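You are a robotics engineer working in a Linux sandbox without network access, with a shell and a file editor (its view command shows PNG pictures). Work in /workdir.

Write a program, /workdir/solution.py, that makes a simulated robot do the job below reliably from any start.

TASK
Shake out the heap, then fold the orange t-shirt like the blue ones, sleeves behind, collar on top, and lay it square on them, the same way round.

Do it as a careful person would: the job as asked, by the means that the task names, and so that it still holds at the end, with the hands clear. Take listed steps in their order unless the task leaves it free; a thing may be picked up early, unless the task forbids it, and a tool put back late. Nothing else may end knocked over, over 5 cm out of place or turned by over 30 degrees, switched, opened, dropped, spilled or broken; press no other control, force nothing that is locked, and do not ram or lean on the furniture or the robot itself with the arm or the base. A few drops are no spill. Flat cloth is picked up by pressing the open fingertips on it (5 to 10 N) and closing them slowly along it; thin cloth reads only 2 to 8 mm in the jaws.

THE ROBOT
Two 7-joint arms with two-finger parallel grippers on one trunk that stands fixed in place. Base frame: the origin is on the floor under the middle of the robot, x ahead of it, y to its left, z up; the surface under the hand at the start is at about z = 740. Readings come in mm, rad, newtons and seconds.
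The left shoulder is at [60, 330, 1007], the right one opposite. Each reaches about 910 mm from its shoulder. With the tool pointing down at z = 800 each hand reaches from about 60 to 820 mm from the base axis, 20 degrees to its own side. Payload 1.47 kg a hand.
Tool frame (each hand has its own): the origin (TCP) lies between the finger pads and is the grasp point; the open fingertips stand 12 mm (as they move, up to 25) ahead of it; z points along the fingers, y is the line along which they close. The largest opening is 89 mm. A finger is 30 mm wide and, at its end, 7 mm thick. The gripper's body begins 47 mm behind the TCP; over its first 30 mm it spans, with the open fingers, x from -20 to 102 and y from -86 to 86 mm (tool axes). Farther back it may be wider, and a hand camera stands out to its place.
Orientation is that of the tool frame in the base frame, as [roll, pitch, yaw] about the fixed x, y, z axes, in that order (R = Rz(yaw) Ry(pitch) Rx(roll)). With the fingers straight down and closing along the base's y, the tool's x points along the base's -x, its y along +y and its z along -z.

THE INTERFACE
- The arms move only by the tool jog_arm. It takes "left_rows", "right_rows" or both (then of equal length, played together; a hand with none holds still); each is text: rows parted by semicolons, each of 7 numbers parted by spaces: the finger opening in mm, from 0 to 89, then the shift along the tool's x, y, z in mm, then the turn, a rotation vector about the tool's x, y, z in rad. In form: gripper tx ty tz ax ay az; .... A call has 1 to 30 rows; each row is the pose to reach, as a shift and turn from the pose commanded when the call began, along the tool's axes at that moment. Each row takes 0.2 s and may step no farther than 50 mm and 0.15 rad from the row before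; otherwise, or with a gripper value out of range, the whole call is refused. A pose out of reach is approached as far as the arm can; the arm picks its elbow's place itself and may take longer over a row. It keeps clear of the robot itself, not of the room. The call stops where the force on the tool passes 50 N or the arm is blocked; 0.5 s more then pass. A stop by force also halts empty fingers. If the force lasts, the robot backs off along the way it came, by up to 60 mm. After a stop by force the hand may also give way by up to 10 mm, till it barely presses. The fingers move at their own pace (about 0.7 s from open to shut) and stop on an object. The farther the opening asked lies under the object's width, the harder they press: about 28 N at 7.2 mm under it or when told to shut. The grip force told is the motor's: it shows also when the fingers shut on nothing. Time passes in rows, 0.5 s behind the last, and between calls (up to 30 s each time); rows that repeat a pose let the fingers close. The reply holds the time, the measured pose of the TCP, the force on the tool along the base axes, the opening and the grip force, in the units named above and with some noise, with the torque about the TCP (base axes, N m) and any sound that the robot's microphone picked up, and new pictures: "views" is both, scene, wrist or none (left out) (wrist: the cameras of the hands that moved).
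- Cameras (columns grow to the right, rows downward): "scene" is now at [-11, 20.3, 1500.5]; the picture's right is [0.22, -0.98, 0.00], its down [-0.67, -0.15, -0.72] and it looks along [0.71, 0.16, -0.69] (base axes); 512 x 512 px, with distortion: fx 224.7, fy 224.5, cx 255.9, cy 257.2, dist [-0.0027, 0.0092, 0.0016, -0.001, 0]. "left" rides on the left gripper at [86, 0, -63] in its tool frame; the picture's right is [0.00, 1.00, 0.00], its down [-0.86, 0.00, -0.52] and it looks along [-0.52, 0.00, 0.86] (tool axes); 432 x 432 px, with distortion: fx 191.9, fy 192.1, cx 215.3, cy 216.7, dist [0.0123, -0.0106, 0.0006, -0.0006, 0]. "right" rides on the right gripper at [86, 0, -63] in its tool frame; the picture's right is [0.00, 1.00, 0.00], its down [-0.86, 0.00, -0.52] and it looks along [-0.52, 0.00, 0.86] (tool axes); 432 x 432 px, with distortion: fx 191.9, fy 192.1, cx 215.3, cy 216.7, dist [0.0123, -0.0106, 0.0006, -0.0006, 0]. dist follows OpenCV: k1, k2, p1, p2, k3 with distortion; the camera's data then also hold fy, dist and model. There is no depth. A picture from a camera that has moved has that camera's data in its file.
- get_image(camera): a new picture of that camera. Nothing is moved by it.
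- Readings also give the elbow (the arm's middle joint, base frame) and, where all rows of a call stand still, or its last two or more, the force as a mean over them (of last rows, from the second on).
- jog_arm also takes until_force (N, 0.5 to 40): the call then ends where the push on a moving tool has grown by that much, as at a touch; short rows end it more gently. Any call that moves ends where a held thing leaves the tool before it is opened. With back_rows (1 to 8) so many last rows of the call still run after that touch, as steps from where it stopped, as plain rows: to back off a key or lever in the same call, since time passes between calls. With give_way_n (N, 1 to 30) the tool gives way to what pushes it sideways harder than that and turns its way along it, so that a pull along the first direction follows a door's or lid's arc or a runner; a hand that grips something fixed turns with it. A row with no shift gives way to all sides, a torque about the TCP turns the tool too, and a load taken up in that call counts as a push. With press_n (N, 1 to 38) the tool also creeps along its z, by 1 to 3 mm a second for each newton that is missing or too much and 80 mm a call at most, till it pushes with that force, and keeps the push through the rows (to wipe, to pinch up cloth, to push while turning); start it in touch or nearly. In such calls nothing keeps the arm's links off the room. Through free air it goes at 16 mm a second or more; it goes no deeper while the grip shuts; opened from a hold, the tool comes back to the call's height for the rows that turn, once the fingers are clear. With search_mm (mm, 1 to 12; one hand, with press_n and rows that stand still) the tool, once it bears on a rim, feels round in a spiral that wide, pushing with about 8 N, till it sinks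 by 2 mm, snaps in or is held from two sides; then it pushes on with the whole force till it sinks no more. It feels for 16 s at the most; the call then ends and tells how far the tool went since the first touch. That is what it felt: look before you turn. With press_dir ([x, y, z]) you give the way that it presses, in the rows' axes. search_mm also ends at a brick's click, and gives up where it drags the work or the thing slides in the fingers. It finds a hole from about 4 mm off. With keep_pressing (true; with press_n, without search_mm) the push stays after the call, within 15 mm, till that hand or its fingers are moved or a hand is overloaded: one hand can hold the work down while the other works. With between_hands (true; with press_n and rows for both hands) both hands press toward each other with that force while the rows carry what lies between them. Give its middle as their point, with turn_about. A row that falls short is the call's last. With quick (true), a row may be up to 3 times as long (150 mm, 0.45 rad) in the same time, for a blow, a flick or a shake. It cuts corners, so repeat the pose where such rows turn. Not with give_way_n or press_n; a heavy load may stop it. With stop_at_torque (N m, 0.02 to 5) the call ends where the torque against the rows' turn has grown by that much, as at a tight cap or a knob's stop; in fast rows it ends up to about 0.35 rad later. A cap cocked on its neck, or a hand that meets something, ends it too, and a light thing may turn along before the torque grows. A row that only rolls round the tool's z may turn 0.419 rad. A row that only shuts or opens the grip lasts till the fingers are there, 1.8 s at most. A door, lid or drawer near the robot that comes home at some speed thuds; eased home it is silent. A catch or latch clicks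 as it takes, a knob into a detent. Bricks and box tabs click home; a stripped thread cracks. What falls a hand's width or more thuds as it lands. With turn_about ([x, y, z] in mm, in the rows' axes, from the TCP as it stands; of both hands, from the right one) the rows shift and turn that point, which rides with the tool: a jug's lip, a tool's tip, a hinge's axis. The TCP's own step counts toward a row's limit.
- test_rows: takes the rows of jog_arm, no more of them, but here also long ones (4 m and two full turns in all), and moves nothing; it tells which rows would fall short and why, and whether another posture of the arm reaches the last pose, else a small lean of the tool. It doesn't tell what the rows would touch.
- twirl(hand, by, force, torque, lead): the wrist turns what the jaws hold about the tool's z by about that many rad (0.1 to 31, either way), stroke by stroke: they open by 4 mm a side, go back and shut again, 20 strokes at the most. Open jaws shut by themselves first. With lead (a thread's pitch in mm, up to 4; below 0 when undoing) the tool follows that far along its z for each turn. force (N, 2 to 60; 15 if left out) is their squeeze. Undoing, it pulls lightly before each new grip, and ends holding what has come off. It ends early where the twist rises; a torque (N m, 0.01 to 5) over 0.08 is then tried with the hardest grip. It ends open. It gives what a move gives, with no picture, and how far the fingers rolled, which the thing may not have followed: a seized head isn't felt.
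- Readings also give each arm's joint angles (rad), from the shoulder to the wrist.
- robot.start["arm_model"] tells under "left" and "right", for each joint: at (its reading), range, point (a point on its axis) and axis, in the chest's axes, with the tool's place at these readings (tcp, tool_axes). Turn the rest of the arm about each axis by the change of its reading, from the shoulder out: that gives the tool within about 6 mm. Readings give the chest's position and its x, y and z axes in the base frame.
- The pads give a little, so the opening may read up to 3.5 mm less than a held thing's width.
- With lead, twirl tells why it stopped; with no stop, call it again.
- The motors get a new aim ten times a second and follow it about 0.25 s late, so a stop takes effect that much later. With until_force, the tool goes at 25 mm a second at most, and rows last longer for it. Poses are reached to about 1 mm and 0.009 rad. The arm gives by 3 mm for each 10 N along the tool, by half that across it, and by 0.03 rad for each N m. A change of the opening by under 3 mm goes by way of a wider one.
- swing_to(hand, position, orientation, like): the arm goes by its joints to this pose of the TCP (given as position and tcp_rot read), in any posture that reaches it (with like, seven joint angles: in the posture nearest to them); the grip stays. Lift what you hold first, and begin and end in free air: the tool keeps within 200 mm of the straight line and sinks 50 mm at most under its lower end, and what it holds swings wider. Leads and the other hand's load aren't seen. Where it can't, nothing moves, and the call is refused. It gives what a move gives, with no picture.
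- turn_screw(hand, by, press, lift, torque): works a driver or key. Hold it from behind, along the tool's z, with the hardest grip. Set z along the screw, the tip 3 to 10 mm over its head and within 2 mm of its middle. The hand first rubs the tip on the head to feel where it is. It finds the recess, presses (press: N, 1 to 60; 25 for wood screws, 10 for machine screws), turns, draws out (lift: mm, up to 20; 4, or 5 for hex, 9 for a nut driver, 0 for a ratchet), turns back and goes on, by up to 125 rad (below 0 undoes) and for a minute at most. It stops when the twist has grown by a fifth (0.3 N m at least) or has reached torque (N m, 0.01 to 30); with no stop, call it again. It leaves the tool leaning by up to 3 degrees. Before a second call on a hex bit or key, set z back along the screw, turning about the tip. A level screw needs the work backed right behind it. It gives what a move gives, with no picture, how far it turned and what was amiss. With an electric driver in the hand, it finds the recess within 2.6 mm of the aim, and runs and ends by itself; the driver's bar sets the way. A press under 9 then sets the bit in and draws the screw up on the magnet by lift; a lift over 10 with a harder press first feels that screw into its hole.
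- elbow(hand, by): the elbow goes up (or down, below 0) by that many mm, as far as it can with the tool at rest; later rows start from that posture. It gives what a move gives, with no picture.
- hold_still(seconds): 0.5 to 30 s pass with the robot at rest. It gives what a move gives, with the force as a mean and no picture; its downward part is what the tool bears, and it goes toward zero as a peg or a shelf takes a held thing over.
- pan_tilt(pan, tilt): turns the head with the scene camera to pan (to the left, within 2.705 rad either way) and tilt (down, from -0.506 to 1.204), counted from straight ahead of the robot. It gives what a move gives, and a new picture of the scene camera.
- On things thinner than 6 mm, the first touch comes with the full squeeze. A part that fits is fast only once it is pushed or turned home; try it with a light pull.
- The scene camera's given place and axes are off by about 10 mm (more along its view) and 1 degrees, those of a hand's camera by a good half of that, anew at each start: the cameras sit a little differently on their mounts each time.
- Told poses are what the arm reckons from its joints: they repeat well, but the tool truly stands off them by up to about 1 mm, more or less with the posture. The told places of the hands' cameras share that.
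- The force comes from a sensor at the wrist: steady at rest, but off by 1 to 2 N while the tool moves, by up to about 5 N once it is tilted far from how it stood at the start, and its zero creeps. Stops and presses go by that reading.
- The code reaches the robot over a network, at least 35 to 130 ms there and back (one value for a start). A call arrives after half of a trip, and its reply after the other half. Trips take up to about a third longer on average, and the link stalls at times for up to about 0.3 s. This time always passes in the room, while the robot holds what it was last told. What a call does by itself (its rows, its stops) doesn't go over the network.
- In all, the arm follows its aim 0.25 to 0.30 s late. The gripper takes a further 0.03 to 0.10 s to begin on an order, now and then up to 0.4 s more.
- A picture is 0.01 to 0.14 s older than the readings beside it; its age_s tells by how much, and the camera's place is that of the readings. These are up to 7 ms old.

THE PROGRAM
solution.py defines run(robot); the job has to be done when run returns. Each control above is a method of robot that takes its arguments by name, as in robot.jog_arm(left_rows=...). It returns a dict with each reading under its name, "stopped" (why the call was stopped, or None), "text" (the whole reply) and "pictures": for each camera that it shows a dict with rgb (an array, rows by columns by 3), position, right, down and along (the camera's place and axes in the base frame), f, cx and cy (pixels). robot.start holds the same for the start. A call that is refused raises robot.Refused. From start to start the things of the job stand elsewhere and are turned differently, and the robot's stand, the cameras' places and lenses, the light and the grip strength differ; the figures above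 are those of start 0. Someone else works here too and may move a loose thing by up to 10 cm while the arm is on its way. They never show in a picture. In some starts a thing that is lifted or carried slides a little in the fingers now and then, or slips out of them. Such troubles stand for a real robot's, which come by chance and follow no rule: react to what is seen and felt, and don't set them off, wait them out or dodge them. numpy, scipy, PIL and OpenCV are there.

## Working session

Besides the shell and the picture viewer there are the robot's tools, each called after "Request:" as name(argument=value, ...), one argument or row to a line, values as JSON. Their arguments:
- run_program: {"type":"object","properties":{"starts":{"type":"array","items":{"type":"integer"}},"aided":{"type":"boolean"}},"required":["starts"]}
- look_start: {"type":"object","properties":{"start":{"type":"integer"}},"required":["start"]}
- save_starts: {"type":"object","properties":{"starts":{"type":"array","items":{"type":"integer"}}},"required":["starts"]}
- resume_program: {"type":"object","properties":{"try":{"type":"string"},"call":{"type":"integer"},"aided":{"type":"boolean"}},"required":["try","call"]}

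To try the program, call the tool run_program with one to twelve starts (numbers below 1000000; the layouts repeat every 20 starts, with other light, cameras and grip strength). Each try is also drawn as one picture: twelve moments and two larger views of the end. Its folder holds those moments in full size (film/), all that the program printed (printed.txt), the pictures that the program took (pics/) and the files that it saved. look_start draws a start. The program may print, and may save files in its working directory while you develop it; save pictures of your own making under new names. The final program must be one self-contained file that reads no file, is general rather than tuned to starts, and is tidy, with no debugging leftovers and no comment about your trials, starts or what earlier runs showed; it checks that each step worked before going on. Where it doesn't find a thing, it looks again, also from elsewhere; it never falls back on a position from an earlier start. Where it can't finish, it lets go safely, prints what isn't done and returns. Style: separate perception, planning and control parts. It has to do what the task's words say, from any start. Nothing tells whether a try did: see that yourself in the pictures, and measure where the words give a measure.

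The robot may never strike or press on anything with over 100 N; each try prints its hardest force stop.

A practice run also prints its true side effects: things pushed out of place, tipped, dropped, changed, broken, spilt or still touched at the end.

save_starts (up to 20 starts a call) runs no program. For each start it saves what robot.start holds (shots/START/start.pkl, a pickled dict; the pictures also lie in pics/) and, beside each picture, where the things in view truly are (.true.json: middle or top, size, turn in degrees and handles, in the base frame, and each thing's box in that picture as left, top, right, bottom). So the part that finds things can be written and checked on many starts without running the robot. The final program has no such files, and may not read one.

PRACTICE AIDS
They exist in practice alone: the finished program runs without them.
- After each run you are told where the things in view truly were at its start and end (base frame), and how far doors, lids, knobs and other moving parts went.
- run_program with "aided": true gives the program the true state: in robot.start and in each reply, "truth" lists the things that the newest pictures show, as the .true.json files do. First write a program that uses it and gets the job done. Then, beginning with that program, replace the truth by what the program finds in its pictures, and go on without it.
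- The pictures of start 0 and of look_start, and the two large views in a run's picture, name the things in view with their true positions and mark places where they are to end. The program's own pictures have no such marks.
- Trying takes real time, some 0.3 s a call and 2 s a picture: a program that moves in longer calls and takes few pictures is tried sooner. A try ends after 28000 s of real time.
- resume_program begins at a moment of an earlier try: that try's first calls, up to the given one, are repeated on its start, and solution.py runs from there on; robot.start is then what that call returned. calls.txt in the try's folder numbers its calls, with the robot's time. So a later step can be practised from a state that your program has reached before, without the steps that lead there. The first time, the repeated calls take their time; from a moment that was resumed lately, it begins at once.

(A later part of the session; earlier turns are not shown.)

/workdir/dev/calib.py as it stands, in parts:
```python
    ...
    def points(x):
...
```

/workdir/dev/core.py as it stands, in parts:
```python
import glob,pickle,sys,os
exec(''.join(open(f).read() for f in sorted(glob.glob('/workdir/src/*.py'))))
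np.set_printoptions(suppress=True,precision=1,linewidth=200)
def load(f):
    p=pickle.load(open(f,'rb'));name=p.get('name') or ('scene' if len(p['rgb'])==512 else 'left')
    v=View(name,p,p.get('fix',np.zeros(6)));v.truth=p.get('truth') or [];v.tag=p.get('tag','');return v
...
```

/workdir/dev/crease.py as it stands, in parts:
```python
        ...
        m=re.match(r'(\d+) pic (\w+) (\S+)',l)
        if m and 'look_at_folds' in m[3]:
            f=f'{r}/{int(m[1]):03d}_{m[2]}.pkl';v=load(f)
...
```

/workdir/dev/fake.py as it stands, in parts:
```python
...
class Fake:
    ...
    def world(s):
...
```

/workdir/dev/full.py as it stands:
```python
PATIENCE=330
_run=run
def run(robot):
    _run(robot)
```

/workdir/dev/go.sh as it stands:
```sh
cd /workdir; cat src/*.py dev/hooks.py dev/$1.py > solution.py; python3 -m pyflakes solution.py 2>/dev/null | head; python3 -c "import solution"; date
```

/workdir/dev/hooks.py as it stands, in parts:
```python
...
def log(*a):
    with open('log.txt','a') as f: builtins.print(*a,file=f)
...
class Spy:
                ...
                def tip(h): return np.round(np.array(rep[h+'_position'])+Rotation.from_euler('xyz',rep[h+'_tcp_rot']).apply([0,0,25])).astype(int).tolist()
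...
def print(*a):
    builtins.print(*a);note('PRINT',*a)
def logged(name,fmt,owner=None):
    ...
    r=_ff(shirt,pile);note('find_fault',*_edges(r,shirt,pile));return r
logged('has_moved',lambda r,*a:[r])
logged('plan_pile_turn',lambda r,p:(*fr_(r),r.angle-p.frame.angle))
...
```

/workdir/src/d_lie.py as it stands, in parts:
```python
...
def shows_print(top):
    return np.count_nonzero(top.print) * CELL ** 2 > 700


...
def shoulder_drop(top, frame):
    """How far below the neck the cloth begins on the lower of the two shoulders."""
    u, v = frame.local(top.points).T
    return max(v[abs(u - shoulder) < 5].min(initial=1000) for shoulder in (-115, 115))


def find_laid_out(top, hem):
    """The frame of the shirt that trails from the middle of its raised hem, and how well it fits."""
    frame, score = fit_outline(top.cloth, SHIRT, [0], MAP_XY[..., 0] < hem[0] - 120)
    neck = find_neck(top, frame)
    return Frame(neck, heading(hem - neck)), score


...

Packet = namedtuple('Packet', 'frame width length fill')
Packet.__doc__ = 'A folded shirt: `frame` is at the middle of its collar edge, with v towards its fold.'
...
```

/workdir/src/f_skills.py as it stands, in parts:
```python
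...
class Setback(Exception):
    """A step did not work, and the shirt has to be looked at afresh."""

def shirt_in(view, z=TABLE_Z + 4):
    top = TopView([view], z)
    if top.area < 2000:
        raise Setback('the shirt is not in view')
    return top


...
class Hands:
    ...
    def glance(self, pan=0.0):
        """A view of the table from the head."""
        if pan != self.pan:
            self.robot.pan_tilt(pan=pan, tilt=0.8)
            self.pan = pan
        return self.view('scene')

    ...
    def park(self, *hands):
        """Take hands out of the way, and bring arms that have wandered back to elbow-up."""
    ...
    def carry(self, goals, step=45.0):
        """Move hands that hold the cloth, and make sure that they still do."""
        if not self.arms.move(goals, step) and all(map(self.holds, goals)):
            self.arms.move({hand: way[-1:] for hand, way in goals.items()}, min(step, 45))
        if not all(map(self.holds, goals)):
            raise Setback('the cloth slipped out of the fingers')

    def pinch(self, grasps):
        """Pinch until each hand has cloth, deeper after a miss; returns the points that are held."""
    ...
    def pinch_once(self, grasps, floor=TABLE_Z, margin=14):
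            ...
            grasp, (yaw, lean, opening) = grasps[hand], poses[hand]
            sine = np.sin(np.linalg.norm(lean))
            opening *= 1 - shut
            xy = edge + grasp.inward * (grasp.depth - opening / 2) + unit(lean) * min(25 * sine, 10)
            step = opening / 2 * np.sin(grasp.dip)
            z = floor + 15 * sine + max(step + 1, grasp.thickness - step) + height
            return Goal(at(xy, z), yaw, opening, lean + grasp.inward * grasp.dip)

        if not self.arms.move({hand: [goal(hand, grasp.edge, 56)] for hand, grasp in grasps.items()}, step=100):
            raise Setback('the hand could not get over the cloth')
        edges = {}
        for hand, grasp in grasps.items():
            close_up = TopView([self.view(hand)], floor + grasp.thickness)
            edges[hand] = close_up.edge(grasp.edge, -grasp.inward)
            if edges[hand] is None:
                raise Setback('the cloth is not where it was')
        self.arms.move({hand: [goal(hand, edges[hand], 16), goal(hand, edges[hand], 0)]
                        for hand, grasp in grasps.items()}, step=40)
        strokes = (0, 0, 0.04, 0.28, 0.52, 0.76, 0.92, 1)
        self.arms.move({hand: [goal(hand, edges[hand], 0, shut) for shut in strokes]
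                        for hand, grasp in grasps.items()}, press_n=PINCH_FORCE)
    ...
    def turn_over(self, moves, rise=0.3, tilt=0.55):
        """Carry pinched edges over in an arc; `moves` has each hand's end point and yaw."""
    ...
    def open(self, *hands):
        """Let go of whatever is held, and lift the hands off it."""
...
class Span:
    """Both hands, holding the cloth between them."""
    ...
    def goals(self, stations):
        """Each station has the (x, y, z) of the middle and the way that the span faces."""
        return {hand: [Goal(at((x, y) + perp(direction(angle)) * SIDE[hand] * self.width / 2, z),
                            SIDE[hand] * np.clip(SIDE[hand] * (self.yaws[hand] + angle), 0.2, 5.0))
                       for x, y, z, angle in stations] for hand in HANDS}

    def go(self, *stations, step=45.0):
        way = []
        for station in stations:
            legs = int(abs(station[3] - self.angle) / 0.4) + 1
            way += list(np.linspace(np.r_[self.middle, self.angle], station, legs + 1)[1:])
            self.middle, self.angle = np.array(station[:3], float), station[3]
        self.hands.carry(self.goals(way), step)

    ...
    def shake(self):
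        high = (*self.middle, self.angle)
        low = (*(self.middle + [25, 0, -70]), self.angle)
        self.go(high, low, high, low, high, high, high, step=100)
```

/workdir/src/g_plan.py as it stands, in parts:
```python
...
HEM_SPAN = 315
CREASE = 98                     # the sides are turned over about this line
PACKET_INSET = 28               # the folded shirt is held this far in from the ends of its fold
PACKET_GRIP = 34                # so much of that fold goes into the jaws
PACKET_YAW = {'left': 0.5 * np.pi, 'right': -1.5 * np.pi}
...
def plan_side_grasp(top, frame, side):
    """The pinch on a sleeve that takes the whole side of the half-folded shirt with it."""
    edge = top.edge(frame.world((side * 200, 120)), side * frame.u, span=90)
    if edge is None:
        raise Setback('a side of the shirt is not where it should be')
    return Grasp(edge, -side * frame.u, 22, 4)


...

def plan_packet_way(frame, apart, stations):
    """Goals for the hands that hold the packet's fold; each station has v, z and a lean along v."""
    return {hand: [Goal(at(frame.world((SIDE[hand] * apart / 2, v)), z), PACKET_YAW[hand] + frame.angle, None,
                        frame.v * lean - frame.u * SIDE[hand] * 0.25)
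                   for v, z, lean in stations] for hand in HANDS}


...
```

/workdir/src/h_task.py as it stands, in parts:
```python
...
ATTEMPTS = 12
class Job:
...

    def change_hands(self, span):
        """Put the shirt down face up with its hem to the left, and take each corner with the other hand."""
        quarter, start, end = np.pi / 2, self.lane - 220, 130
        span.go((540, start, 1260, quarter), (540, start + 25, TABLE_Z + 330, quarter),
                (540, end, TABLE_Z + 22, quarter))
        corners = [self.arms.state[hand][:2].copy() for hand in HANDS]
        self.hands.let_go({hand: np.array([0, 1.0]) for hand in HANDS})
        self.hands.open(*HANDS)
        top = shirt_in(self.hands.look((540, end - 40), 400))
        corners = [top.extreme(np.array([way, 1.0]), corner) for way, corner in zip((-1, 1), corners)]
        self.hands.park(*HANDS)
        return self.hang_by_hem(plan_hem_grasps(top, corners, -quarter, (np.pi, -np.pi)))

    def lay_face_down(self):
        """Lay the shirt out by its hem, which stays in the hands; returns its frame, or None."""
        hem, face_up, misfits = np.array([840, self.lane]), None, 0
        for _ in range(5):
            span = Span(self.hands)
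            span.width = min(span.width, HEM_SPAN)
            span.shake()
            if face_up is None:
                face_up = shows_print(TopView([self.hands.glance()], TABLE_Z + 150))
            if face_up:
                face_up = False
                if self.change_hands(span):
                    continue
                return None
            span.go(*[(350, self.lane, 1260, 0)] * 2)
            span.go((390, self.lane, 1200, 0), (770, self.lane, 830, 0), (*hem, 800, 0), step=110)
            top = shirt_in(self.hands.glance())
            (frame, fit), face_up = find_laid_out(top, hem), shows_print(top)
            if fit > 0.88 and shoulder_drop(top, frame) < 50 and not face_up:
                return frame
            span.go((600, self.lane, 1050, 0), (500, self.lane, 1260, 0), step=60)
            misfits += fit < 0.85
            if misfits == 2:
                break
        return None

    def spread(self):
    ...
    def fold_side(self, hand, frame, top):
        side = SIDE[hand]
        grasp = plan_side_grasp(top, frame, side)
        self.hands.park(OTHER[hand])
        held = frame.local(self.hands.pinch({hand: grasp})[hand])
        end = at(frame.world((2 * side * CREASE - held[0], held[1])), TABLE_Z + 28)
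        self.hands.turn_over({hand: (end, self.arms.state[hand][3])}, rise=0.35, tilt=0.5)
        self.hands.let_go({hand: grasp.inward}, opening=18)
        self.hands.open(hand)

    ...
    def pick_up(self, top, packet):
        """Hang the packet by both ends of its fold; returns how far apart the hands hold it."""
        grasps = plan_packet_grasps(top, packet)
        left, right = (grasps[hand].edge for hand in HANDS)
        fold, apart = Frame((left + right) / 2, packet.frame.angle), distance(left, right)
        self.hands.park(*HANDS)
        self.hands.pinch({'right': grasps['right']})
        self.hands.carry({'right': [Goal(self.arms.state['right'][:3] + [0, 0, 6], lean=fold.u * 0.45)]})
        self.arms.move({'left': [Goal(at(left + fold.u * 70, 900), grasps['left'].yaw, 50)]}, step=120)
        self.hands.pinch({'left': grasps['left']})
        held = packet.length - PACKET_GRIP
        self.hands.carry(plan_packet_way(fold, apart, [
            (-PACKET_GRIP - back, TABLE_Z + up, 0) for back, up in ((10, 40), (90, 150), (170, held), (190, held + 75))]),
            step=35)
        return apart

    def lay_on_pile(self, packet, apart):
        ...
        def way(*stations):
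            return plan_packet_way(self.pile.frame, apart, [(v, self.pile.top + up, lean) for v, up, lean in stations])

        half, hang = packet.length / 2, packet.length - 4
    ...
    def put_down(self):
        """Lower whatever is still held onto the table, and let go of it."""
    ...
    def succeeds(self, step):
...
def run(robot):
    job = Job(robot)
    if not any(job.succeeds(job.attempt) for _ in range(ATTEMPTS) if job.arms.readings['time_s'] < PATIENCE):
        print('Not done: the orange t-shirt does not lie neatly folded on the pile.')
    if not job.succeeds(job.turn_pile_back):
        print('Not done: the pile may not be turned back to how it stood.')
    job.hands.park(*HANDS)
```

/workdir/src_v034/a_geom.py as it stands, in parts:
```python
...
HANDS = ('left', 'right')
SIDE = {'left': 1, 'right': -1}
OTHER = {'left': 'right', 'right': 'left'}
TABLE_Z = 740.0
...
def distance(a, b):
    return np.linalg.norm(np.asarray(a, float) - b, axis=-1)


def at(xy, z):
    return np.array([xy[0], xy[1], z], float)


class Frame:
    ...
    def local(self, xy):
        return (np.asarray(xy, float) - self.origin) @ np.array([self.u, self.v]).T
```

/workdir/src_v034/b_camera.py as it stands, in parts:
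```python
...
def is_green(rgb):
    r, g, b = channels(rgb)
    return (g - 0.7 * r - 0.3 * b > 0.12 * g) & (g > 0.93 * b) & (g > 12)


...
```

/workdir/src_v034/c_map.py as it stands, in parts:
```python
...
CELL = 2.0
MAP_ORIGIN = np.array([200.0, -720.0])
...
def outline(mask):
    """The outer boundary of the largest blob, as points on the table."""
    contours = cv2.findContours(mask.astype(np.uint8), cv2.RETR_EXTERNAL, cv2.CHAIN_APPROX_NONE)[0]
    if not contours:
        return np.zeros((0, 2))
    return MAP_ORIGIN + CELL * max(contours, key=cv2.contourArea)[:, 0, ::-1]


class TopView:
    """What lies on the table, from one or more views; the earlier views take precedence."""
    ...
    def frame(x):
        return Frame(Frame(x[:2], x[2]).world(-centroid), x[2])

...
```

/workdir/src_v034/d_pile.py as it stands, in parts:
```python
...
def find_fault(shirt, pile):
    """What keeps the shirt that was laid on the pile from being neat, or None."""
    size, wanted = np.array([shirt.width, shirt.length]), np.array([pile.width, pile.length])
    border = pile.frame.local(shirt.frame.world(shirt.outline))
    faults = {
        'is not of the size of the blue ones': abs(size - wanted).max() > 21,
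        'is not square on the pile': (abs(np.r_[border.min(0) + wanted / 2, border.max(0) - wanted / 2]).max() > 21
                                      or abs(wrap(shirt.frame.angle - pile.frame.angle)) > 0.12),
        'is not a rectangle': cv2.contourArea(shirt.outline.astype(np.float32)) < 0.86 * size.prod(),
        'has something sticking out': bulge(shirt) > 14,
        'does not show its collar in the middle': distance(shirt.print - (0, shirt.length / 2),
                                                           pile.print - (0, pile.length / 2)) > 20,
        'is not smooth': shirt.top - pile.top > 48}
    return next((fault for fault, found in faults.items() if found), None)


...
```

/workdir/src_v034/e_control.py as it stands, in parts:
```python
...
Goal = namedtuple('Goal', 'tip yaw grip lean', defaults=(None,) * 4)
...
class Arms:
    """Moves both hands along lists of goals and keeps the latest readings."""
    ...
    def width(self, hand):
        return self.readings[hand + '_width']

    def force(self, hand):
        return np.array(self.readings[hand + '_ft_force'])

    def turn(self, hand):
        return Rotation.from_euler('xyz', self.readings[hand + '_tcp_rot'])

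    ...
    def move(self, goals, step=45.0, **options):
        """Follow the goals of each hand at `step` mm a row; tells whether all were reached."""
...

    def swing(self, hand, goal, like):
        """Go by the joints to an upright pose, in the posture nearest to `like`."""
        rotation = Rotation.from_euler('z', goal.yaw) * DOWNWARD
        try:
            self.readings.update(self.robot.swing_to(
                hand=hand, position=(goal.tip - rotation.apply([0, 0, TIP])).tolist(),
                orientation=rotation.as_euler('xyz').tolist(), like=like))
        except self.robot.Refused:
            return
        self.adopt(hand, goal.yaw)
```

```bash
cd /workdir/dev && sed -i "s/if m and 'look_at_folds' in m\[3\]:/if m and re.match('look\/(look_at_folds|fold_in_half|stack)',m[3]):/" crease.py;  python3 crease.py ../runs/02[12]* ../runs/034* 2>&1 | tail -60
```

```text
run hand held w mid | u70 u130 u225 | neck bodyw
034_160/324 l  163.9    2.8   94.0  134.7  135.9  128.4   -8.4  364.7   d225 34
022_140/120 r  174.1    4.8  104.8  120.4  118.3  116.0   -5.3  369.9   d225 11
034_160/324 r  174.1    4.4   94.6  101.4   98.3   99.8    8.4  364.7   d225 5
034_165/107 r  177.4    4.8   95.4  119.2  118.7  115.1   -8.5  363.1   d225 20
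034_170/151 l  184.0    4.3   93.9  115.4  113.3  110.0    0.7  360.1   d225 16
034_161/180 l  185.1    3.3   93.6  129.7  128.3  121.0    4.1  365.8   d225 27
022_151/121 l  185.8    3.5   93.8  105.3  105.6  104.9   -2.2  367.0   d225 11
034_162/303 r  186.9    4.8   95.8   94.5   96.3  102.9  -11.4  358.2   d225 7
034_163/234 r  187.9    5.3   95.8  106.4  105.9  100.9   -2.6  366.2   d225 5
034_162/303 l  189.2    5.1   93.7  101.9  100.1   93.3   11.4  358.2   d225 -0
034_163/234 l  189.3    5.6   93.3   99.9   98.2   93.2    2.6  366.2   d225 -0
034_164/282 l  189.8    5.3   93.8  102.6  101.7   98.0    3.6  364.2   d225 4
034_162/139 r  191.2    3.5   93.2  123.3  123.2  115.0    0.4  362.0   d225 22
022_151/121 r  191.3    4.9  128.3  147.0  146.7  141.4    2.2  367.0   d225 13
022_147/120 r  192.1    4.4   93.9  108.4  110.3  103.8    3.9  360.1   d225 10
034_167/123 l  192.8    5.8   94.3  114.7  112.8  107.0   -3.4  370.0   d225 13
022_142/118 l  195.7    5.3   79.7   85.5   86.6   81.1    5.5  365.6   d225 1
022_147/120 l  197.2    5.1   94.2  108.1  106.0  102.7   -3.9  360.1   d225 8
022_140/120 l  198.9    4.4   82.7  105.9  104.5  100.5    5.3  369.9   d225 18
034_170/151 r  201.2    2.0   96.7  102.5  103.1   96.3   -0.7  360.1   d225 -0
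034_164/282 r  202.3    4.4   95.3   97.5   98.5   96.2   -3.6  364.2   d225 1
034_166/120 l  202.6    3.7   94.1  121.0  121.7  115.2   -1.0  362.1   d225 21
034_162/139 l  204.8    2.9   95.3  102.7  100.8   97.0   -0.4  362.0   d225 2
034_164/119 r  208.1    3.3   96.7  119.4  114.4  107.3  -13.4  362.7   d225 11
022_142/118 r  213.4    1.9  108.4  120.7  125.4  117.0   -5.5  365.6   d225 9
034_165/107 l  215.7    1.6   95.2  127.1  121.5  115.0    8.5  363.1   d225 20
034_164/119 l  221.7    4.4   94.1  111.5  108.4  105.0   13.4  362.7   d225 11
034_166/120 r  237.4    2.5   95.9   99.1  102.4   99.0    1.0  362.1   d225 3
034_167/123 r  241.2    2.2   94.7  109.3  111.2  107.0    3.4  370.0   d225 12
034_161/180 r  243.9    2.0   96.4  104.4  105.8  101.0   -4.1  365.8   d225 5
```

```bash
cd /workdir/dev && cat > hh.py <<'E'
from core import *
import re
for r in sys.argv[1:]:
    last=None
    for l in open(r+'/log.txt'):
        m=re.match(r'(\d+) pic (\w+) (\S+)',l)
        if not m: continue
        f=f'{r}/{int(m[1]):03d}_{m[2]}.pkl'
        if m[2]=='scene' and m[3].startswith('survey'): last=f
        if m[3].startswith('look/survey') and last:
            a,b=TopView([load(last)]),TopView([load(f)])
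            if b.area>120000:
                def e(t): 
                    p=t.points[abs(t.points[:,0]-540)<30,1];return np.percentile(p,[1,99]) if len(p) else 0
                print(f[8:],a.points.mean(0)-b.points.mean(0),e(a)-e(b))
E
python3 hh.py ../runs/034*
```

```text
034_start160/078_left.pkl [5.8 4.4] [0.9 2. ]
034_start160/141_left.pkl [5.4 5.4] [4.6 6. ]
034_start161/093_left.pkl [3.9 3.7] [12.  2.]
034_start161/133_left.pkl [4.  3.9] [6. 2.]
034_start162/061_left.pkl [ 8.  -0.5] [0. 0.]
034_start162/079_left.pkl [8.  2.4] [4. 4.]
034_start162/238_left.pkl [8.9 1.6] [0. 2.]
034_start163/152_left.pkl [5.6 2.9] [ 4. -2.]
034_start163/169_left.pkl [9.7 2. ] [2. 2.]
034_start164/218_left.pkl [6.1 1.3] [-2.  0.]
034_start166/057_left.pkl [5.3 2.1] [4. 0.]
034_start166/073_left.pkl [7.  2.9] [2. 0.]
034_start167/075_left.pkl [6.4 3.1] [6. 2.]
034_start167/226_left.pkl [5.3 4.8] [8. 2.]
034_start168/085_left.pkl [6.7 2.9] [4. 2.]
034_start168/123_left.pkl [ 4.6 -0. ] [ 0.  -3.6]
034_start168/154_left.pkl [5.6 2.1] [4. 2.]
034_start169/054_left.pkl [19.  29.3] [30. 28.]
034_start169/154_left.pkl [16.3 31. ] [32. 36.]
034_start169/170_left.pkl [17.  29.3] [26. 32.]
034_start170/073_left.pkl [6.7 3.7] [4. 2.]
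```

```bash
cd /workdir && cat > dev/sub.py <<'E'
def sub(f,a,b,n=1):
    f='/workdir/src/'+f+'.py' if '/' not in f else f
    s=open(f).read();assert s.count(a)>=1,(f,a);open(f,'w').write(s.replace(a,b) if n==0 else s.replace(a,b,n))
E
cd dev && python3 - <<'E'
from sub import sub
sub('e_control','''    def swing(self, hand''','''    def reach(self, goals, step=45.0):
        """Move, and go for the last goals once more if they were missed in free air."""
        if not self.move(goals, step) and all(np.linalg.norm(self.force(hand)) < 8 for hand in goals):
            self.move({hand: way[-1:] for hand, way in goals.items()}, min(step, 45))
        return all(distance(self.tip(hand), way[-1].tip) < 15 for hand, way in goals.items())

    def swing(self, hand''')
sub('f_skills','''        if not self.arms.move(goals, step) and all(map(self.holds, goals)):
            self.arms.move({hand: way[-1:] for hand, way in goals.items()}, min(step, 45))
''','''        self.arms.reach(goals, step)
''')
sub('f_skills','''if not self.arms.move({hand: [goal(hand, grasp.edge, 56)]''','''if not self.arms.reach({hand: [goal(hand, grasp.edge, 56)]''')
sub('f_skills','''def shirt_in(view''','''class Breakdown(Exception):
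    """The robot cannot go on."""


def shirt_in(view''')
sub('f_skills','''            raise Setback('the hand could not get over the cloth')
''','''            raise Setback('the hand could not get over the cloth')
        if any(self.arms.width(hand) < 10 for hand in grasps):
            raise Breakdown('the fingers do not open')
''')
sub('g_plan','''CREASE = 98                     # the sides are turned over about this line''','''CREASE = 114                    # the turned-over sides end this far from the middle line''')
sub('g_plan','''def plan_packet_way(frame, apart, stations):
    """Goals for the hands that hold the packet's fold; each station has v, z and a lean along v."""
    return {hand: [Goal(at(frame.world((SIDE[hand] * apart / 2, v)), z), PACKET_YAW[hand] + frame.angle, None,
                        frame.v * lean - frame.u * SIDE[hand] * 0.25)
                   for v, z, lean in stations] for hand in HANDS}
''','''def plan_packet_way(frame, apart, stations, table):
    """Goals for the hands that hold the packet's fold; each station has v, z and a lean along v.

    The hands lean apart, but the right one leans inward rather than over the table's edge.
    """
    def goal(hand, v, z, lean):
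        xy = frame.world((SIDE[hand] * apart / 2, v))
        sideways = -0.25 if hand == 'left' else np.interp(xy[1] - table[2], [140, 205], [-0.3, 0.25])
        return Goal(at(xy, z), PACKET_YAW[hand] + frame.angle, None, frame.v * lean + frame.u * sideways)

    return {hand: [goal(hand, *station) for station in stations] for hand in HANDS}
''')
sub('h_task','''        self.hands.carry(plan_packet_way(fold, apart, [
            (-PACKET_GRIP - back, TABLE_Z + up, 0) for back, up in ((10, 40), (90, 150), (170, held), (190, held + 75))]),
            step=35)
''','''        stations = [(-PACKET_GRIP - back, TABLE_Z + up, 0)
                    for back, up in ((10, 40), (90, 150), (170, held), (190, held + 75))]
        self.hands.carry(plan_packet_way(fold, apart, stations, self.hands.table), step=35)
''')
sub('h_task','''            return plan_packet_way(self.pile.frame, apart, [(v, self.pile.top + up, lean) for v, up, lean in stations])
''','''            stations = [(v, self.pile.top + up, lean) for v, up, lean in stations]
            return plan_packet_way(self.pile.frame, apart, stations, self.hands.table)
''')
sub('h_task','''        side = SIDE[hand]
        grasp = plan_side_grasp(top, frame, side)
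        self.hands.park(OTHER[hand])
        held = frame.local(self.hands.pinch({hand: grasp})[hand])
        end = at(frame.world((2 * side * CREASE - held[0], held[1])), TABLE_Z + 28)
        self.hands.turn_over({hand: (end, self.arms.state[hand][3])}, rise=0.35, tilt=0.5)
        self.hands.let_go''','''        """Turn a side over by its sleeve, see where its crease is, and draw that in to its place."""
        side = SIDE[hand]
        grasp = plan_side_grasp(top, frame, side)
        self.hands.park(OTHER[hand])
        u, v = frame.local(self.hands.pinch({hand: grasp})[hand])
        over = frame.world((2 * side * CREASE - u, v))
        self.hands.turn_over({hand: (at(over, TABLE_Z + 34), self.arms.state[hand][3])}, rise=0.35, tilt=0)
        crease = find_crease(shirt_in(self.hands.glance(), TABLE_Z + 14), frame, side)
        excess = 16 if crease is None else np.clip(crease - CREASE, -5, 45)
        end = over + grasp.inward * 2 * excess
        self.hands.carry({hand: [Goal(at(end, TABLE_Z + 28), lean=-grasp.inward * 0.5)]}, step=20)
        self.hands.let_go''')
sub('d_lie','''Packet = namedtuple(''','''def find_crease(top, frame, side):
    """How far from the middle line a turned-over side ends, or None if that is hidden."""
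    u, v = frame.local(top.outline).T
    edge = top.outline[(abs(v - 95) < 35) & (abs(side * u - 135) < 50)]
    beyond = np.round((edge + side * frame.u * 12 - MAP_ORIGIN) / CELL).astype(int)
    edge = edge[is_green(top.rgb)[tuple(beyond.T)]]
    return side * frame.local(edge)[:, 0].mean() if len(edge) > 10 else None


Packet = namedtuple(''')
sub('h_task','''        hem, face_up, misfits = np.array([840, self.lane]), None, 0
        for _ in range(5):
            span = Span(self.hands)
            span.width = min(span.width, HEM_SPAN)
            span.shake()
            if face_up is None:
                face_up = shows_print(TopView([self.hands.glance()], TABLE_Z + 150))
            if face_up:
                face_up = False
                if self.change_hands(span):
                    continue
                return None
            span.go(*[(350, self.lane, 1260, 0)] * 2)
            span.go((390, self.lane, 1200, 0), (770, self.lane, 830, 0), (*hem, 800, 0), step=110)
            top = shirt_in(self.hands.glance())
            (frame, fit), face_up = find_laid_out(top, hem), shows_print(top)
            if fit > 0.88 and shoulder_drop(top, frame) < 50 and not face_up:
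                return frame
            span.go((600, self.lane, 1050, 0), (500, self.lane, 1260, 0), step=60)
            misfits += fit < 0.85
            if misfits == 2:
                break
        return None
''','''        hem = np.array([840, self.lane])
        span = self.shake_by_hem()
        face_up = shows_print(TopView([self.hands.glance()], TABLE_Z + 150))
        for _ in range(3):
            if face_up:
                if not self.change_hands(span):
                    break
                span = self.shake_by_hem()
            span.go(*[(350, self.lane, 1260, 0)] * 2)
            span.go((390, self.lane, 1200, 0), (770, self.lane, 830, 0), (*hem, 800, 0), step=110)
            top = shirt_in(self.hands.glance())
            (frame, fit), face_up = find_laid_out(top, hem), shows_print(top)
            if fit > 0.905 and shoulder_drop(top, frame) < 50 and not face_up:
                return frame
            span.go((600, self.lane, 1050, 0), (500, self.lane, 1260, 0), step=60)
            if fit < 0.885:
                break
            span.shake()
        return None
''')
sub('h_task','''    def change_hands(self''','''    def shake_by_hem(self):
        span = Span(self.hands)
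        span.width = min(span.width, HEM_SPAN)
        span.shake()
        return span

    def change_hands(self''')
sub('d_pile','''        'does not show its collar in the middle': distance(shirt.print - (0, shirt.length / 2),
                                                           pile.print - (0, pile.length / 2)) > 20,''','''        'does not show its collar in the middle': abs(shift[0]) > 18 or abs(shift[1]) > 25,''')
sub('d_pile','''    faults = {''','''    shift = shirt.print - pile.print - (0, (shirt.length - pile.length) / 2)
    faults = {''')
sub('h_task','''    if not any(job.succeeds(job.attempt) for _ in range(ATTEMPTS) if job.arms.readings['time_s'] < PATIENCE):
        print(''','''    try:
        done = any(job.succeeds(job.attempt) for _ in range(ATTEMPTS) if job.arms.readings['time_s'] < PATIENCE)
    except Breakdown as breakdown:
        print(f'Breakdown: {breakdown}.')
        job.put_down()
        done = False
    if not done:
        print(''')
sub('/workdir/dev/full.py','PATIENCE=330','PATIENCE=300\nCACHED=False')
sub('/workdir/dev/hooks.py',"logged('has_moved'","logged('find_crease',lambda r,*a:[r])\n_off=Arms.is_off\ndef _is_off(s,h):\n    r=_off(s,h)\n    if r: log('  off',h,s.state[h][:3]-s.tip(h),(s.rotation[h].inv()*s.turn(h)).as_rotvec()*1000)\n    return r\nArms.is_off=_is_off\nlogged('has_moved'")
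E
cd ..; sh dev/go.sh full; cat dev/fake.py | head -60; python3 dev/fake.py 2 | tail -5; grep NOTE /tmp/f/log.txt | cut -c1-150 | tail -22
```

```text
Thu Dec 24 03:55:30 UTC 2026
# dry run of solution.py: kinematic robot, scripted pictures
import pickle,sys,os,json,numpy as np,cv2
from scipy.spatial.transform import Rotation as Rot
sys.path.insert(0,'/workdir');sys.path.insert(0,'/workdir/dev')
import solution as S
IK=os.environ.get('IK')
if IK: import kin
class Fake:
    class Refused(Exception): pass
    def __init__(s,i=0):
        s.start=pickle.load(open(f'/workdir/shots/{i}/start.pkl','rb'));s.s=dict(s.start);s.n=0;s.prints=int(os.environ.get('PRINT',1));s.last='';s.laid=False
        s.pile=S.Frame(*pickle.load(open('/workdir/dev/piles.pkl','rb'))[i]);s.lane=max(100,s.pile.world([(107,122),(107,-122)])[:,1].max()+300)
    def rep(s): return dict(s.s,text='',stopped=None)
    def pan_tilt(s,**k): return s.rep()
    def hold_still(s,**k): return s.rep()
    def swing_to(s,hand,position,orientation,like):
        s.s[hand+'_position']=position;s.s[hand+'_tcp_rot']=orientation
        if IK:
            R=Rot.from_euler('xyz',orientation);s.s[hand+'_joint angles']=list(kin.ik(hand,np.array(position)+R.apply([0,0,25]),R,like)[0])
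        return s.rep()
    def world(s):
        f=sys._getframe();st=[]
        while f: st.append(f.f_code.co_name);f=f.f_back
        R=lambda a,b,c,d:np.array([(a,c),(b,c),(b,d),(a,d)],float);P=list(S.patterns());pr=None;L=s.lane
        if 'survey' in st and s.last!='survey': s.n+=1
        s.last='survey' if 'survey' in st else ''
        if 'change_hands' in st: poly=R(395,695,-60,200)
        elif 'stack' in st and 'look_at_folds' not in st and 'pick_up' not in st and not s.laid: poly=R(410,655,L-106,L+106)
        elif 'stack' in st: poly=R(410,655,L-106,L+106)
        elif 'fold' in st: poly=S.Frame((410,L),0).world(S.SHIRT.clip(-999,[999,242]))
        elif 'lay_face_down' in st and 'hang_by_hem' not in st:
            poly=S.Frame((410,L),0).world(S.SHIRT)
            if s.prints: s.prints-=1;pr=R(520,600,L-50,L+50)
        elif 'pinch_trailing_end' in st: poly=np.array([(500,80),(560,300),(440,300)],float)
        elif s.n<=1: poly=np.array([(420,20),(600,60),(560,190),(430,170)],float)
        elif s.n==2: poly=S.Frame((490,L+170),-0.85).world(P[-2][0])
        else: poly=S.Frame((850,L+40),np.pi).world(P[1][0])
        return poly,pr
    def get_image(s,camera):
        p=dict(s.start['pictures'][camera])
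        if camera!='scene':
            R=Rot.from_euler('xyz',s.s[camera+'_tcp_rot']);p.update(position=np.array(s.s[camera+'_position'])+R.apply([86,0,-63]),right=R.apply([0,1,0]),down=R.apply([-0.855,0,-0.518]),along=R.apply([-0.518,0,0.855]))
        v=S.View(camera,p);im=np.zeros_like(p['rgb']);im[:]=(60,110,80)
        def fill(P,z,c):
            P=np.vstack([np.linspace(a,b,20) for a,b in zip(P,np.roll(P,-1,0))]);cv2.fillPoly(im,[v.project(np.c_[P,np.full(len(P),z)]).round().astype(np.int32)],c)
        fill(s.pile.world([(-107,-118),(-107,118),(107,118),(107,-118)]),776,(50,80,160));fill(s.pile.world([(-52,-65),(-52,-10),(52,-10),(52,-65)]),780,(220,220,220))
        poly,pr=s.world()
        if s.laid:
            fill(s.pile.world([(-107,-118),(-107,118),(107,118),(107,-118)]),812,(200,110,50));fill(s.pile.world([(-52,-65),(-52,-10),(52,-10),(52,-65)]),816,(220,220,220))
        else: fill(poly,744,(200,110,50))
        if pr is not None: fill(pr,744,(220,220,220))
        p['rgb']=im
        return dict(s.rep(),pictures={camera:p})
    def jog_arm(s,**k):
        f=3 if k.get('quick') else 1;txt=''
        for h in('left','right'):
            if h+'_rows' not in k: continue
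            rows=np.array([[float(v) for v in r.split()] for r in k[h+'_rows'].split(';')]);assert len(rows)<=30
            pp=np.zeros(3);pr=Rot.identity();R0=Rot.from_euler('xyz',s.s[h+'_tcp_rot']);q=np.array(s.s[h+'_joint angles'])
            if 'until_force' in k and 'left_rows' in k and 'right_rows' in k: rows=rows[:max(1,len(rows)*3//5)]
NOTE recognise 22836.0 []
NOTE plan_lift None
NOTE tighten 497.638
NOTE recognise 118944.0 [('cuffs', [[746.0, 364.0], [365.0, 30.0]])]
NOTE plan_lift cuffs
NOTE tighten 511.994
NOTE recognise 145672.0 [('hem', [[366.0, -33.0], [367.0, 309.0]])]
NOTE plan_lift hem
NOTE tighten 371.664
NOTE tighten 359.861
NOTE find_laid_out [410.1 100.5] -0.001 fit 0.989 drop 30.028 print False
NOTE find_half_folded [412. 100.] -0.0 240.0
NOTE find_crease None
NOTE find_crease None
NOTE find_pile [ 543.2 -481.2] 0.282 [221.3 246.3 780.2] [ -0.5 -38.4] bulge 2.783 fill 0.952
NOTE plan_pile_turn [ 535.8 -460.9] 0.422 0.14
NOTE find_pile [ 536.4 -461.2] 0.414 [220.3 244.5 780.1] [ -0.5 -38.1] bulge 2.675 fill 0.959
NOTE plan_pile_turn None
NOTE find_packet [411. 100.] 0.0 210.0 242.0 0.998
NOTE find_pile [ 535.8 -460.5] 0.405 [220.6 245.5 816.2] [ -0.4 -38.6] bulge 2.926 fill 0.951
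NOTE find_fault None edges [1.6 0. ] [ 0.2 -0.9] -0.01
NOTE has_moved False
```

Request:
run_program(
  starts=[172,173,174,175,176,177,178,179,180,181,182,183],
  aided=true,
)

```text
start 172: the program ran to its end; ended at 351 s after 213 calls; force stops 0; side effects: none; picture: runs/036_start172/film.png
truly, at the start (base frame, mm): orange club t-shirt middle [504.0, 93.0, 775.0], its own corners (two of the hem, then the upper outer ends) [[423.0, 98.0, 742.0], [499.0, 116.0, 741.0], [521.0, -5.0, 741.0], [443.0, 166.0, 744.0]], the middle of its top edge [595.0, 40.0, 741.0], 17% lying open; folded club t-shirt middle [468.0, -341.0, 771.0], turned -84.0 degrees; folded club t-shirt middle [478.0, -334.0, 750.0], turned -85.0 degrees
truly, at the end (base frame, mm): orange club t-shirt middle [461.0, -341.0, 794.0], its own corners (two of the hem, then the upper outer ends) [[563.0, -294.0, 787.0], [575.0, -380.0, 788.0], [510.0, -409.0, 782.0], [451.0, -264.0, 782.0]], the middle of its top edge [584.0, -327.0, 785.0], 30% lying open; folded club t-shirt middle [468.0, -341.0, 771.0], turned -84.0 degrees; folded club t-shirt middle [477.0, -334.0, 750.0], turned -85.0 degrees

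start 173: the program ran to its end; ended at 395 s after 253 calls; force stops 0; side effects: none; picture: runs/036_start173/film.png
truly, at the start (base frame, mm): orange club t-shirt middle [486.0, 73.0, 775.0], its own corners (two of the hem, then the upper outer ends) [[567.0, 69.0, 742.0], [491.0, 50.0, 741.0], [469.0, 171.0, 741.0], [547.0, 0.0, 744.0]], the middle of its top edge [395.0, 126.0, 741.0], 17% lying open; folded club t-shirt middle [654.0, -325.0, 771.0], turned -93.0 degrees; folded club t-shirt middle [660.0, -326.0, 750.0], turned -95.0 degrees
truly, at the end (base frame, mm): orange club t-shirt middle [500.0, 265.0, 770.0], its own corners (two of the hem, then the upper outer ends) [[483.0, 211.0, 742.0], [417.0, 223.0, 749.0], [452.0, 228.0, 765.0], [513.0, 230.0, 741.0]], the middle of its top edge [493.0, 190.0, 762.0], 19% lying open; folded club t-shirt middle [651.0, -329.0, 771.0], turned -88.0 degrees; folded club t-shirt middle [662.0, -314.0, 750.0], turned -86.0 degrees
Setback: the cloth slipped out of the fingers.
Setback: the folds are askew.
Setback: the cloth is not where it was.
Not done: the orange t-shirt does not lie neatly folded on the pile.

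start 174: the program ran to its end; ended at 579 s after 348 calls; force stops 0; side effects: none; picture: runs/036_start174/film.png
truly, at the start (base frame, mm): orange club t-shirt middle [505.0, 71.0, 777.0], its own corners (two of the hem, then the upper outer ends) [[517.0, 3.0, 742.0], [487.0, 48.0, 742.0], [495.0, 181.0, 741.0], [568.0, 57.0, 745.0]], the middle of its top edge [512.0, 107.0, 797.0], 16% lying open; folded club t-shirt middle [619.0, -405.0, 771.0], turned -84.0 degrees; folded club t-shirt middle [628.0, -399.0, 750.0], turned -85.0 degrees
truly, at the end (base frame, mm): orange club t-shirt middle [596.0, -402.0, 796.0], its own corners (two of the hem, then the upper outer ends) [[673.0, -359.0, 783.0], [694.0, -460.0, 785.0], [608.0, -469.0, 782.0], [579.0, -322.0, 782.0]], the middle of its top edge [731.0, -405.0, 784.0], 30% lying open; folded club t-shirt middle [609.0, -405.0, 771.0], turned -85.0 degrees; folded club t-shirt middle [619.0, -401.0, 750.0], turned -87.0 degrees
Setback: the shirt is not of the size of the blue ones.

start 175: the program ran to its end; ended at 378 s after 238 calls; force stops 0; side effects: none; picture: runs/036_start175/film.png
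truly, at the start (base frame, mm): orange club t-shirt middle [505.0, 71.0, 777.0], its own corners (two of the hem, then the upper outer ends) [[517.0, 3.0, 742.0], [487.0, 48.0, 742.0], [495.0, 181.0, 741.0], [568.0, 57.0, 745.0]], the middle of its top edge [512.0, 107.0, 797.0], 16% lying open
truly, at the end (base frame, mm): orange club t-shirt middle [594.0, -428.0, 793.0], its own corners (two of the hem, then the upper outer ends) [[682.0, -398.0, 788.0], [650.0, -496.0, 784.0], [635.0, -526.0, 782.0], [631.0, -336.0, 783.0]], the middle of its top edge [718.0, -432.0, 764.0], 33% lying open; folded club t-shirt middle [588.0, -429.0, 771.0], turned -99.0 degrees; folded club t-shirt middle [593.0, -438.0, 750.0], turned -101.0 degrees
Setback: the shirt is not of the size of the blue ones.
Not done: the orange t-shirt does not lie neatly folded on the pile.
Setback: the hand could not get beside the pile.
Not done: the pile may not be turned back to how it stood.

start 176: the program ran to its end; ended at 637 s after 386 calls; force stops 0; side effects: none; picture: runs/036_start176/film.png
truly, at the start (base frame, mm): orange club t-shirt middle [505.0, 71.0, 777.0], its own corners (two of the hem, then the upper outer ends) [[517.0, 3.0, 742.0], [487.0, 47.0, 742.0], [495.0, 181.0, 741.0], [568.0, 57.0, 745.0]], the middle of its top edge [512.0, 107.0, 797.0], 16% lying open; folded club t-shirt middle [565.0, -374.0, 771.0], turned -102.0 degrees; folded club t-shirt middle [571.0, -380.0, 750.0], turned -103.0 degrees
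truly, at the end (base frame, mm): orange club t-shirt middle [541.0, 143.0, 751.0], its own corners (two of the hem, then the upper outer ends) [[792.0, 148.0, 742.0], [773.0, 145.0, 744.0], [371.0, 121.0, 772.0], [448.0, 110.0, 741.0]], the middle of its top edge [430.0, 188.0, 742.0], 69% lying open; folded club t-shirt middle [555.0, -375.0, 771.0], turned -105.0 degrees; folded club t-shirt middle [561.0, -380.0, 750.0], turned -107.0 degrees
Setback: the folds are askew.
Setback: the cloth slipped out of the fingers.
Setback: the cloth slipped out of the fingers.
Setback: the shirt does not shake out.
Not done: the orange t-shirt does not lie neatly folded on the pile.

start 177: the program ran to its end; ended at 485 s after 301 calls; force stops 0; side effects: none; picture: runs/036_start177/film.png
truly, at the start (base frame, mm): orange club t-shirt middle [505.0, 71.0, 777.0], its own corners (two of the hem, then the upper outer ends) [[517.0, 3.0, 742.0], [487.0, 48.0, 742.0], [495.0, 181.0, 741.0], [568.0, 57.0, 745.0]], the middle of its top edge [512.0, 107.0, 797.0], 16% lying open; folded club t-shirt middle [575.0, -312.0, 771.0], turned -105.0 degrees; folded club t-shirt middle [581.0, -317.0, 750.0], turned -106.0 degrees
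truly, at the end (base frame, mm): orange club t-shirt middle [553.0, -44.0, 751.0], its own corners (two of the hem, then the upper outer ends) [[698.0, 123.0, 771.0], [392.0, 162.0, 744.0], [404.0, -189.0, 746.0], [733.0, -131.0, 741.0]], the middle of its top edge [580.0, -149.0, 742.0], 64% lying open; folded club t-shirt middle [567.0, -309.0, 771.0], turned -105.0 degrees; folded club t-shirt middle [573.0, -314.0, 750.0], turned -107.0 degrees
Setback: the folds are askew.
Setback: the hand could not get over the cloth.
Not done: the orange t-shirt does not lie neatly folded on the pile.

start 178: the program ran to its end; ended at 290 s after 186 calls; force stops 0; side effects: none; picture: runs/036_start178/film.png
truly, at the start (base frame, mm): orange club t-shirt middle [486.0, 73.0, 775.0], its own corners (two of the hem, then the upper outer ends) [[567.0, 69.0, 742.0], [491.0, 50.0, 741.0], [469.0, 171.0, 741.0], [547.0, 0.0, 744.0]], the middle of its top edge [395.0, 126.0, 741.0], 17% lying open; folded club t-shirt middle [510.0, -322.0, 771.0], turned -110.0 degrees; folded club t-shirt middle [517.0, -323.0, 750.0], turned -111.0 degrees
truly, at the end (base frame, mm): orange club t-shirt middle [506.0, -302.0, 795.0], its own corners (two of the hem, then the upper outer ends) [[620.0, -297.0, 791.0], [606.0, -370.0, 787.0], [513.0, -342.0, 782.0], [506.0, -240.0, 784.0]], the middle of its top edge [622.0, -334.0, 792.0], 27% lying open; folded club t-shirt middle [512.0, -308.0, 771.0], turned -103.0 degrees; folded club t-shirt middle [518.0, -314.0, 750.0], turned -105.0 degrees

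start 179: the program ran to its end; ended at 459 s after 283 calls; force stops 0; side effects: none; picture: runs/036_start179/film.png
truly, at the start (base frame, mm): orange club t-shirt middle [486.0, 73.0, 775.0], its own corners (two of the hem, then the upper outer ends) [[567.0, 69.0, 742.0], [491.0, 50.0, 741.0], [469.0, 171.0, 741.0], [547.0, 0.0, 744.0]], the middle of its top edge [395.0, 126.0, 741.0], 17% lying open; folded club t-shirt middle [500.0, -377.0, 771.0], turned -113.0 degrees; folded club t-shirt middle [506.0, -376.0, 750.0], turned -115.0 degrees
truly, at the end (base frame, mm): orange club t-shirt middle [476.0, -364.0, 794.0], its own corners (two of the hem, then the upper outer ends) [[598.0, -376.0, 794.0], [566.0, -467.0, 789.0], [450.0, -397.0, 782.0], [502.0, -305.0, 782.0]], the middle of its top edge [591.0, -418.0, 794.0], 28% lying open; folded club t-shirt middle [491.0, -371.0, 771.0], turned -115.0 degrees; folded club t-shirt middle [497.0, -369.0, 750.0], turned -117.0 degrees

start 180: the program ran to its end; ended at 480 s after 305 calls; force stops 0; side effects: none; picture: runs/036_start180/film.png
truly, at the start (base frame, mm): orange club t-shirt middle [505.0, 71.0, 777.0], its own corners (two of the hem, then the upper outer ends) [[517.0, 3.0, 742.0], [487.0, 48.0, 742.0], [495.0, 181.0, 741.0], [568.0, 57.0, 745.0]], the middle of its top edge [512.0, 107.0, 797.0], 16% lying open; folded club t-shirt middle [642.0, -403.0, 771.0], turned -92.0 degrees; folded club t-shirt middle [648.0, -403.0, 750.0], turned -93.0 degrees
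truly, at the end (base frame, mm): orange club t-shirt middle [529.0, 92.0, 752.0], its own corners (two of the hem, then the upper outer ends) [[428.0, 185.0, 759.0], [432.0, -4.0, 754.0], [473.0, 61.0, 763.0], [477.0, 113.0, 763.0]], the middle of its top edge [409.0, 80.0, 744.0], 33% lying open; folded club t-shirt middle [628.0, -401.0, 771.0], turned -92.0 degrees; folded club t-shirt middle [634.0, -404.0, 750.0], turned -94.0 degrees
Setback: the folds are askew.
Setback: the folds are askew.
Not done: the orange t-shirt does not lie neatly folded on the pile.

start 181: the program ran to its end; ended at 303 s after 192 calls; force stops 0; side effects: none; picture: runs/036_start181/film.png
truly, at the start (base frame, mm): orange club t-shirt middle [504.0, 93.0, 775.0], its own corners (two of the hem, then the upper outer ends) [[423.0, 98.0, 742.0], [499.0, 116.0, 741.0], [521.0, -5.0, 741.0], [443.0, 166.0, 744.0]], the middle of its top edge [595.0, 40.0, 741.0], 17% lying open; folded club t-shirt middle [623.0, -328.0, 771.0], turned -70.0 degrees; folded club t-shirt middle [630.0, -321.0, 750.0], turned -72.0 degrees
truly, at the end (base frame, mm): orange club t-shirt middle [525.0, 116.0, 752.0], its own corners (two of the hem, then the upper outer ends) [[428.0, 176.0, 766.0], [416.0, 25.0, 764.0], [489.0, 136.0, 760.0], [497.0, 166.0, 755.0]], the middle of its top edge [398.0, 105.0, 742.0], 32% lying open; folded club t-shirt middle [623.0, -328.0, 771.0], turned -70.0 degrees; folded club t-shirt middle [630.0, -321.0, 750.0], turned -72.0 degrees
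Setback: the folds are askew.
Not done: the orange t-shirt does not lie neatly folded on the pile.

start 182: the program ran to its end; ended at 439 s after 258 calls; force stops 0; side effects: none; picture: runs/036_start182/film.png
truly, at the start (base frame, mm): orange club t-shirt middle [505.0, 71.0, 777.0], its own corners (two of the hem, then the upper outer ends) [[517.0, 3.0, 742.0], [487.0, 48.0, 742.0], [495.0, 181.0, 741.0], [568.0, 57.0, 745.0]], the middle of its top edge [512.0, 107.0, 797.0], 16% lying open; folded club t-shirt middle [542.0, -481.0, 771.0], turned -73.0 degrees; folded club t-shirt middle [549.0, -471.0, 750.0], turned -75.0 degrees
truly, at the end (base frame, mm): orange club t-shirt middle [546.0, 112.0, 774.0], its own corners (two of the hem, then the upper outer ends) [[505.0, 71.0, 796.0], [586.0, 92.0, 811.0], [605.0, 182.0, 741.0], [546.0, 37.0, 741.0]], the middle of its top edge [565.0, 80.0, 742.0], 17% lying open; folded club t-shirt middle [532.0, -464.0, 771.0], turned -64.0 degrees; folded club t-shirt middle [539.0, -460.0, 750.0], turned -66.0 degrees
Setback: the folds are askew.
Setback: the cloth slipped out of the fingers.
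Not done: the orange t-shirt does not lie neatly folded on the pile.

start 183: the program ran to its end; ended at 559 s after 334 calls; force stops 0; side effects: none; picture: runs/036_start183/film.png
truly, at the start (base frame, mm): orange club t-shirt middle [485.0, 95.0, 777.0], its own corners (two of the hem, then the upper outer ends) [[473.0, 163.0, 742.0], [503.0, 119.0, 742.0], [495.0, -14.0, 741.0], [422.0, 109.0, 745.0]], the middle of its top edge [478.0, 59.0, 797.0], 16% lying open; folded club t-shirt middle [610.0, -345.0, 771.0], turned -62.0 degrees; folded club t-shirt middle [615.0, -340.0, 750.0], turned -63.0 degrees
truly, at the end (base frame, mm): orange club t-shirt middle [601.0, -345.0, 796.0], its own corners (two of the hem, then the upper outer ends) [[664.0, -283.0, 789.0], [727.0, -370.0, 785.0], [633.0, -346.0, 785.0], [570.0, -313.0, 782.0]], the middle of its top edge [716.0, -294.0, 786.0], 30% lying open; folded club t-shirt middle [610.0, -345.0, 771.0], turned -62.0 degrees; folded club t-shirt middle [615.0, -340.0, 750.0], turned -63.0 degrees
Setback: the folds are askew.
```

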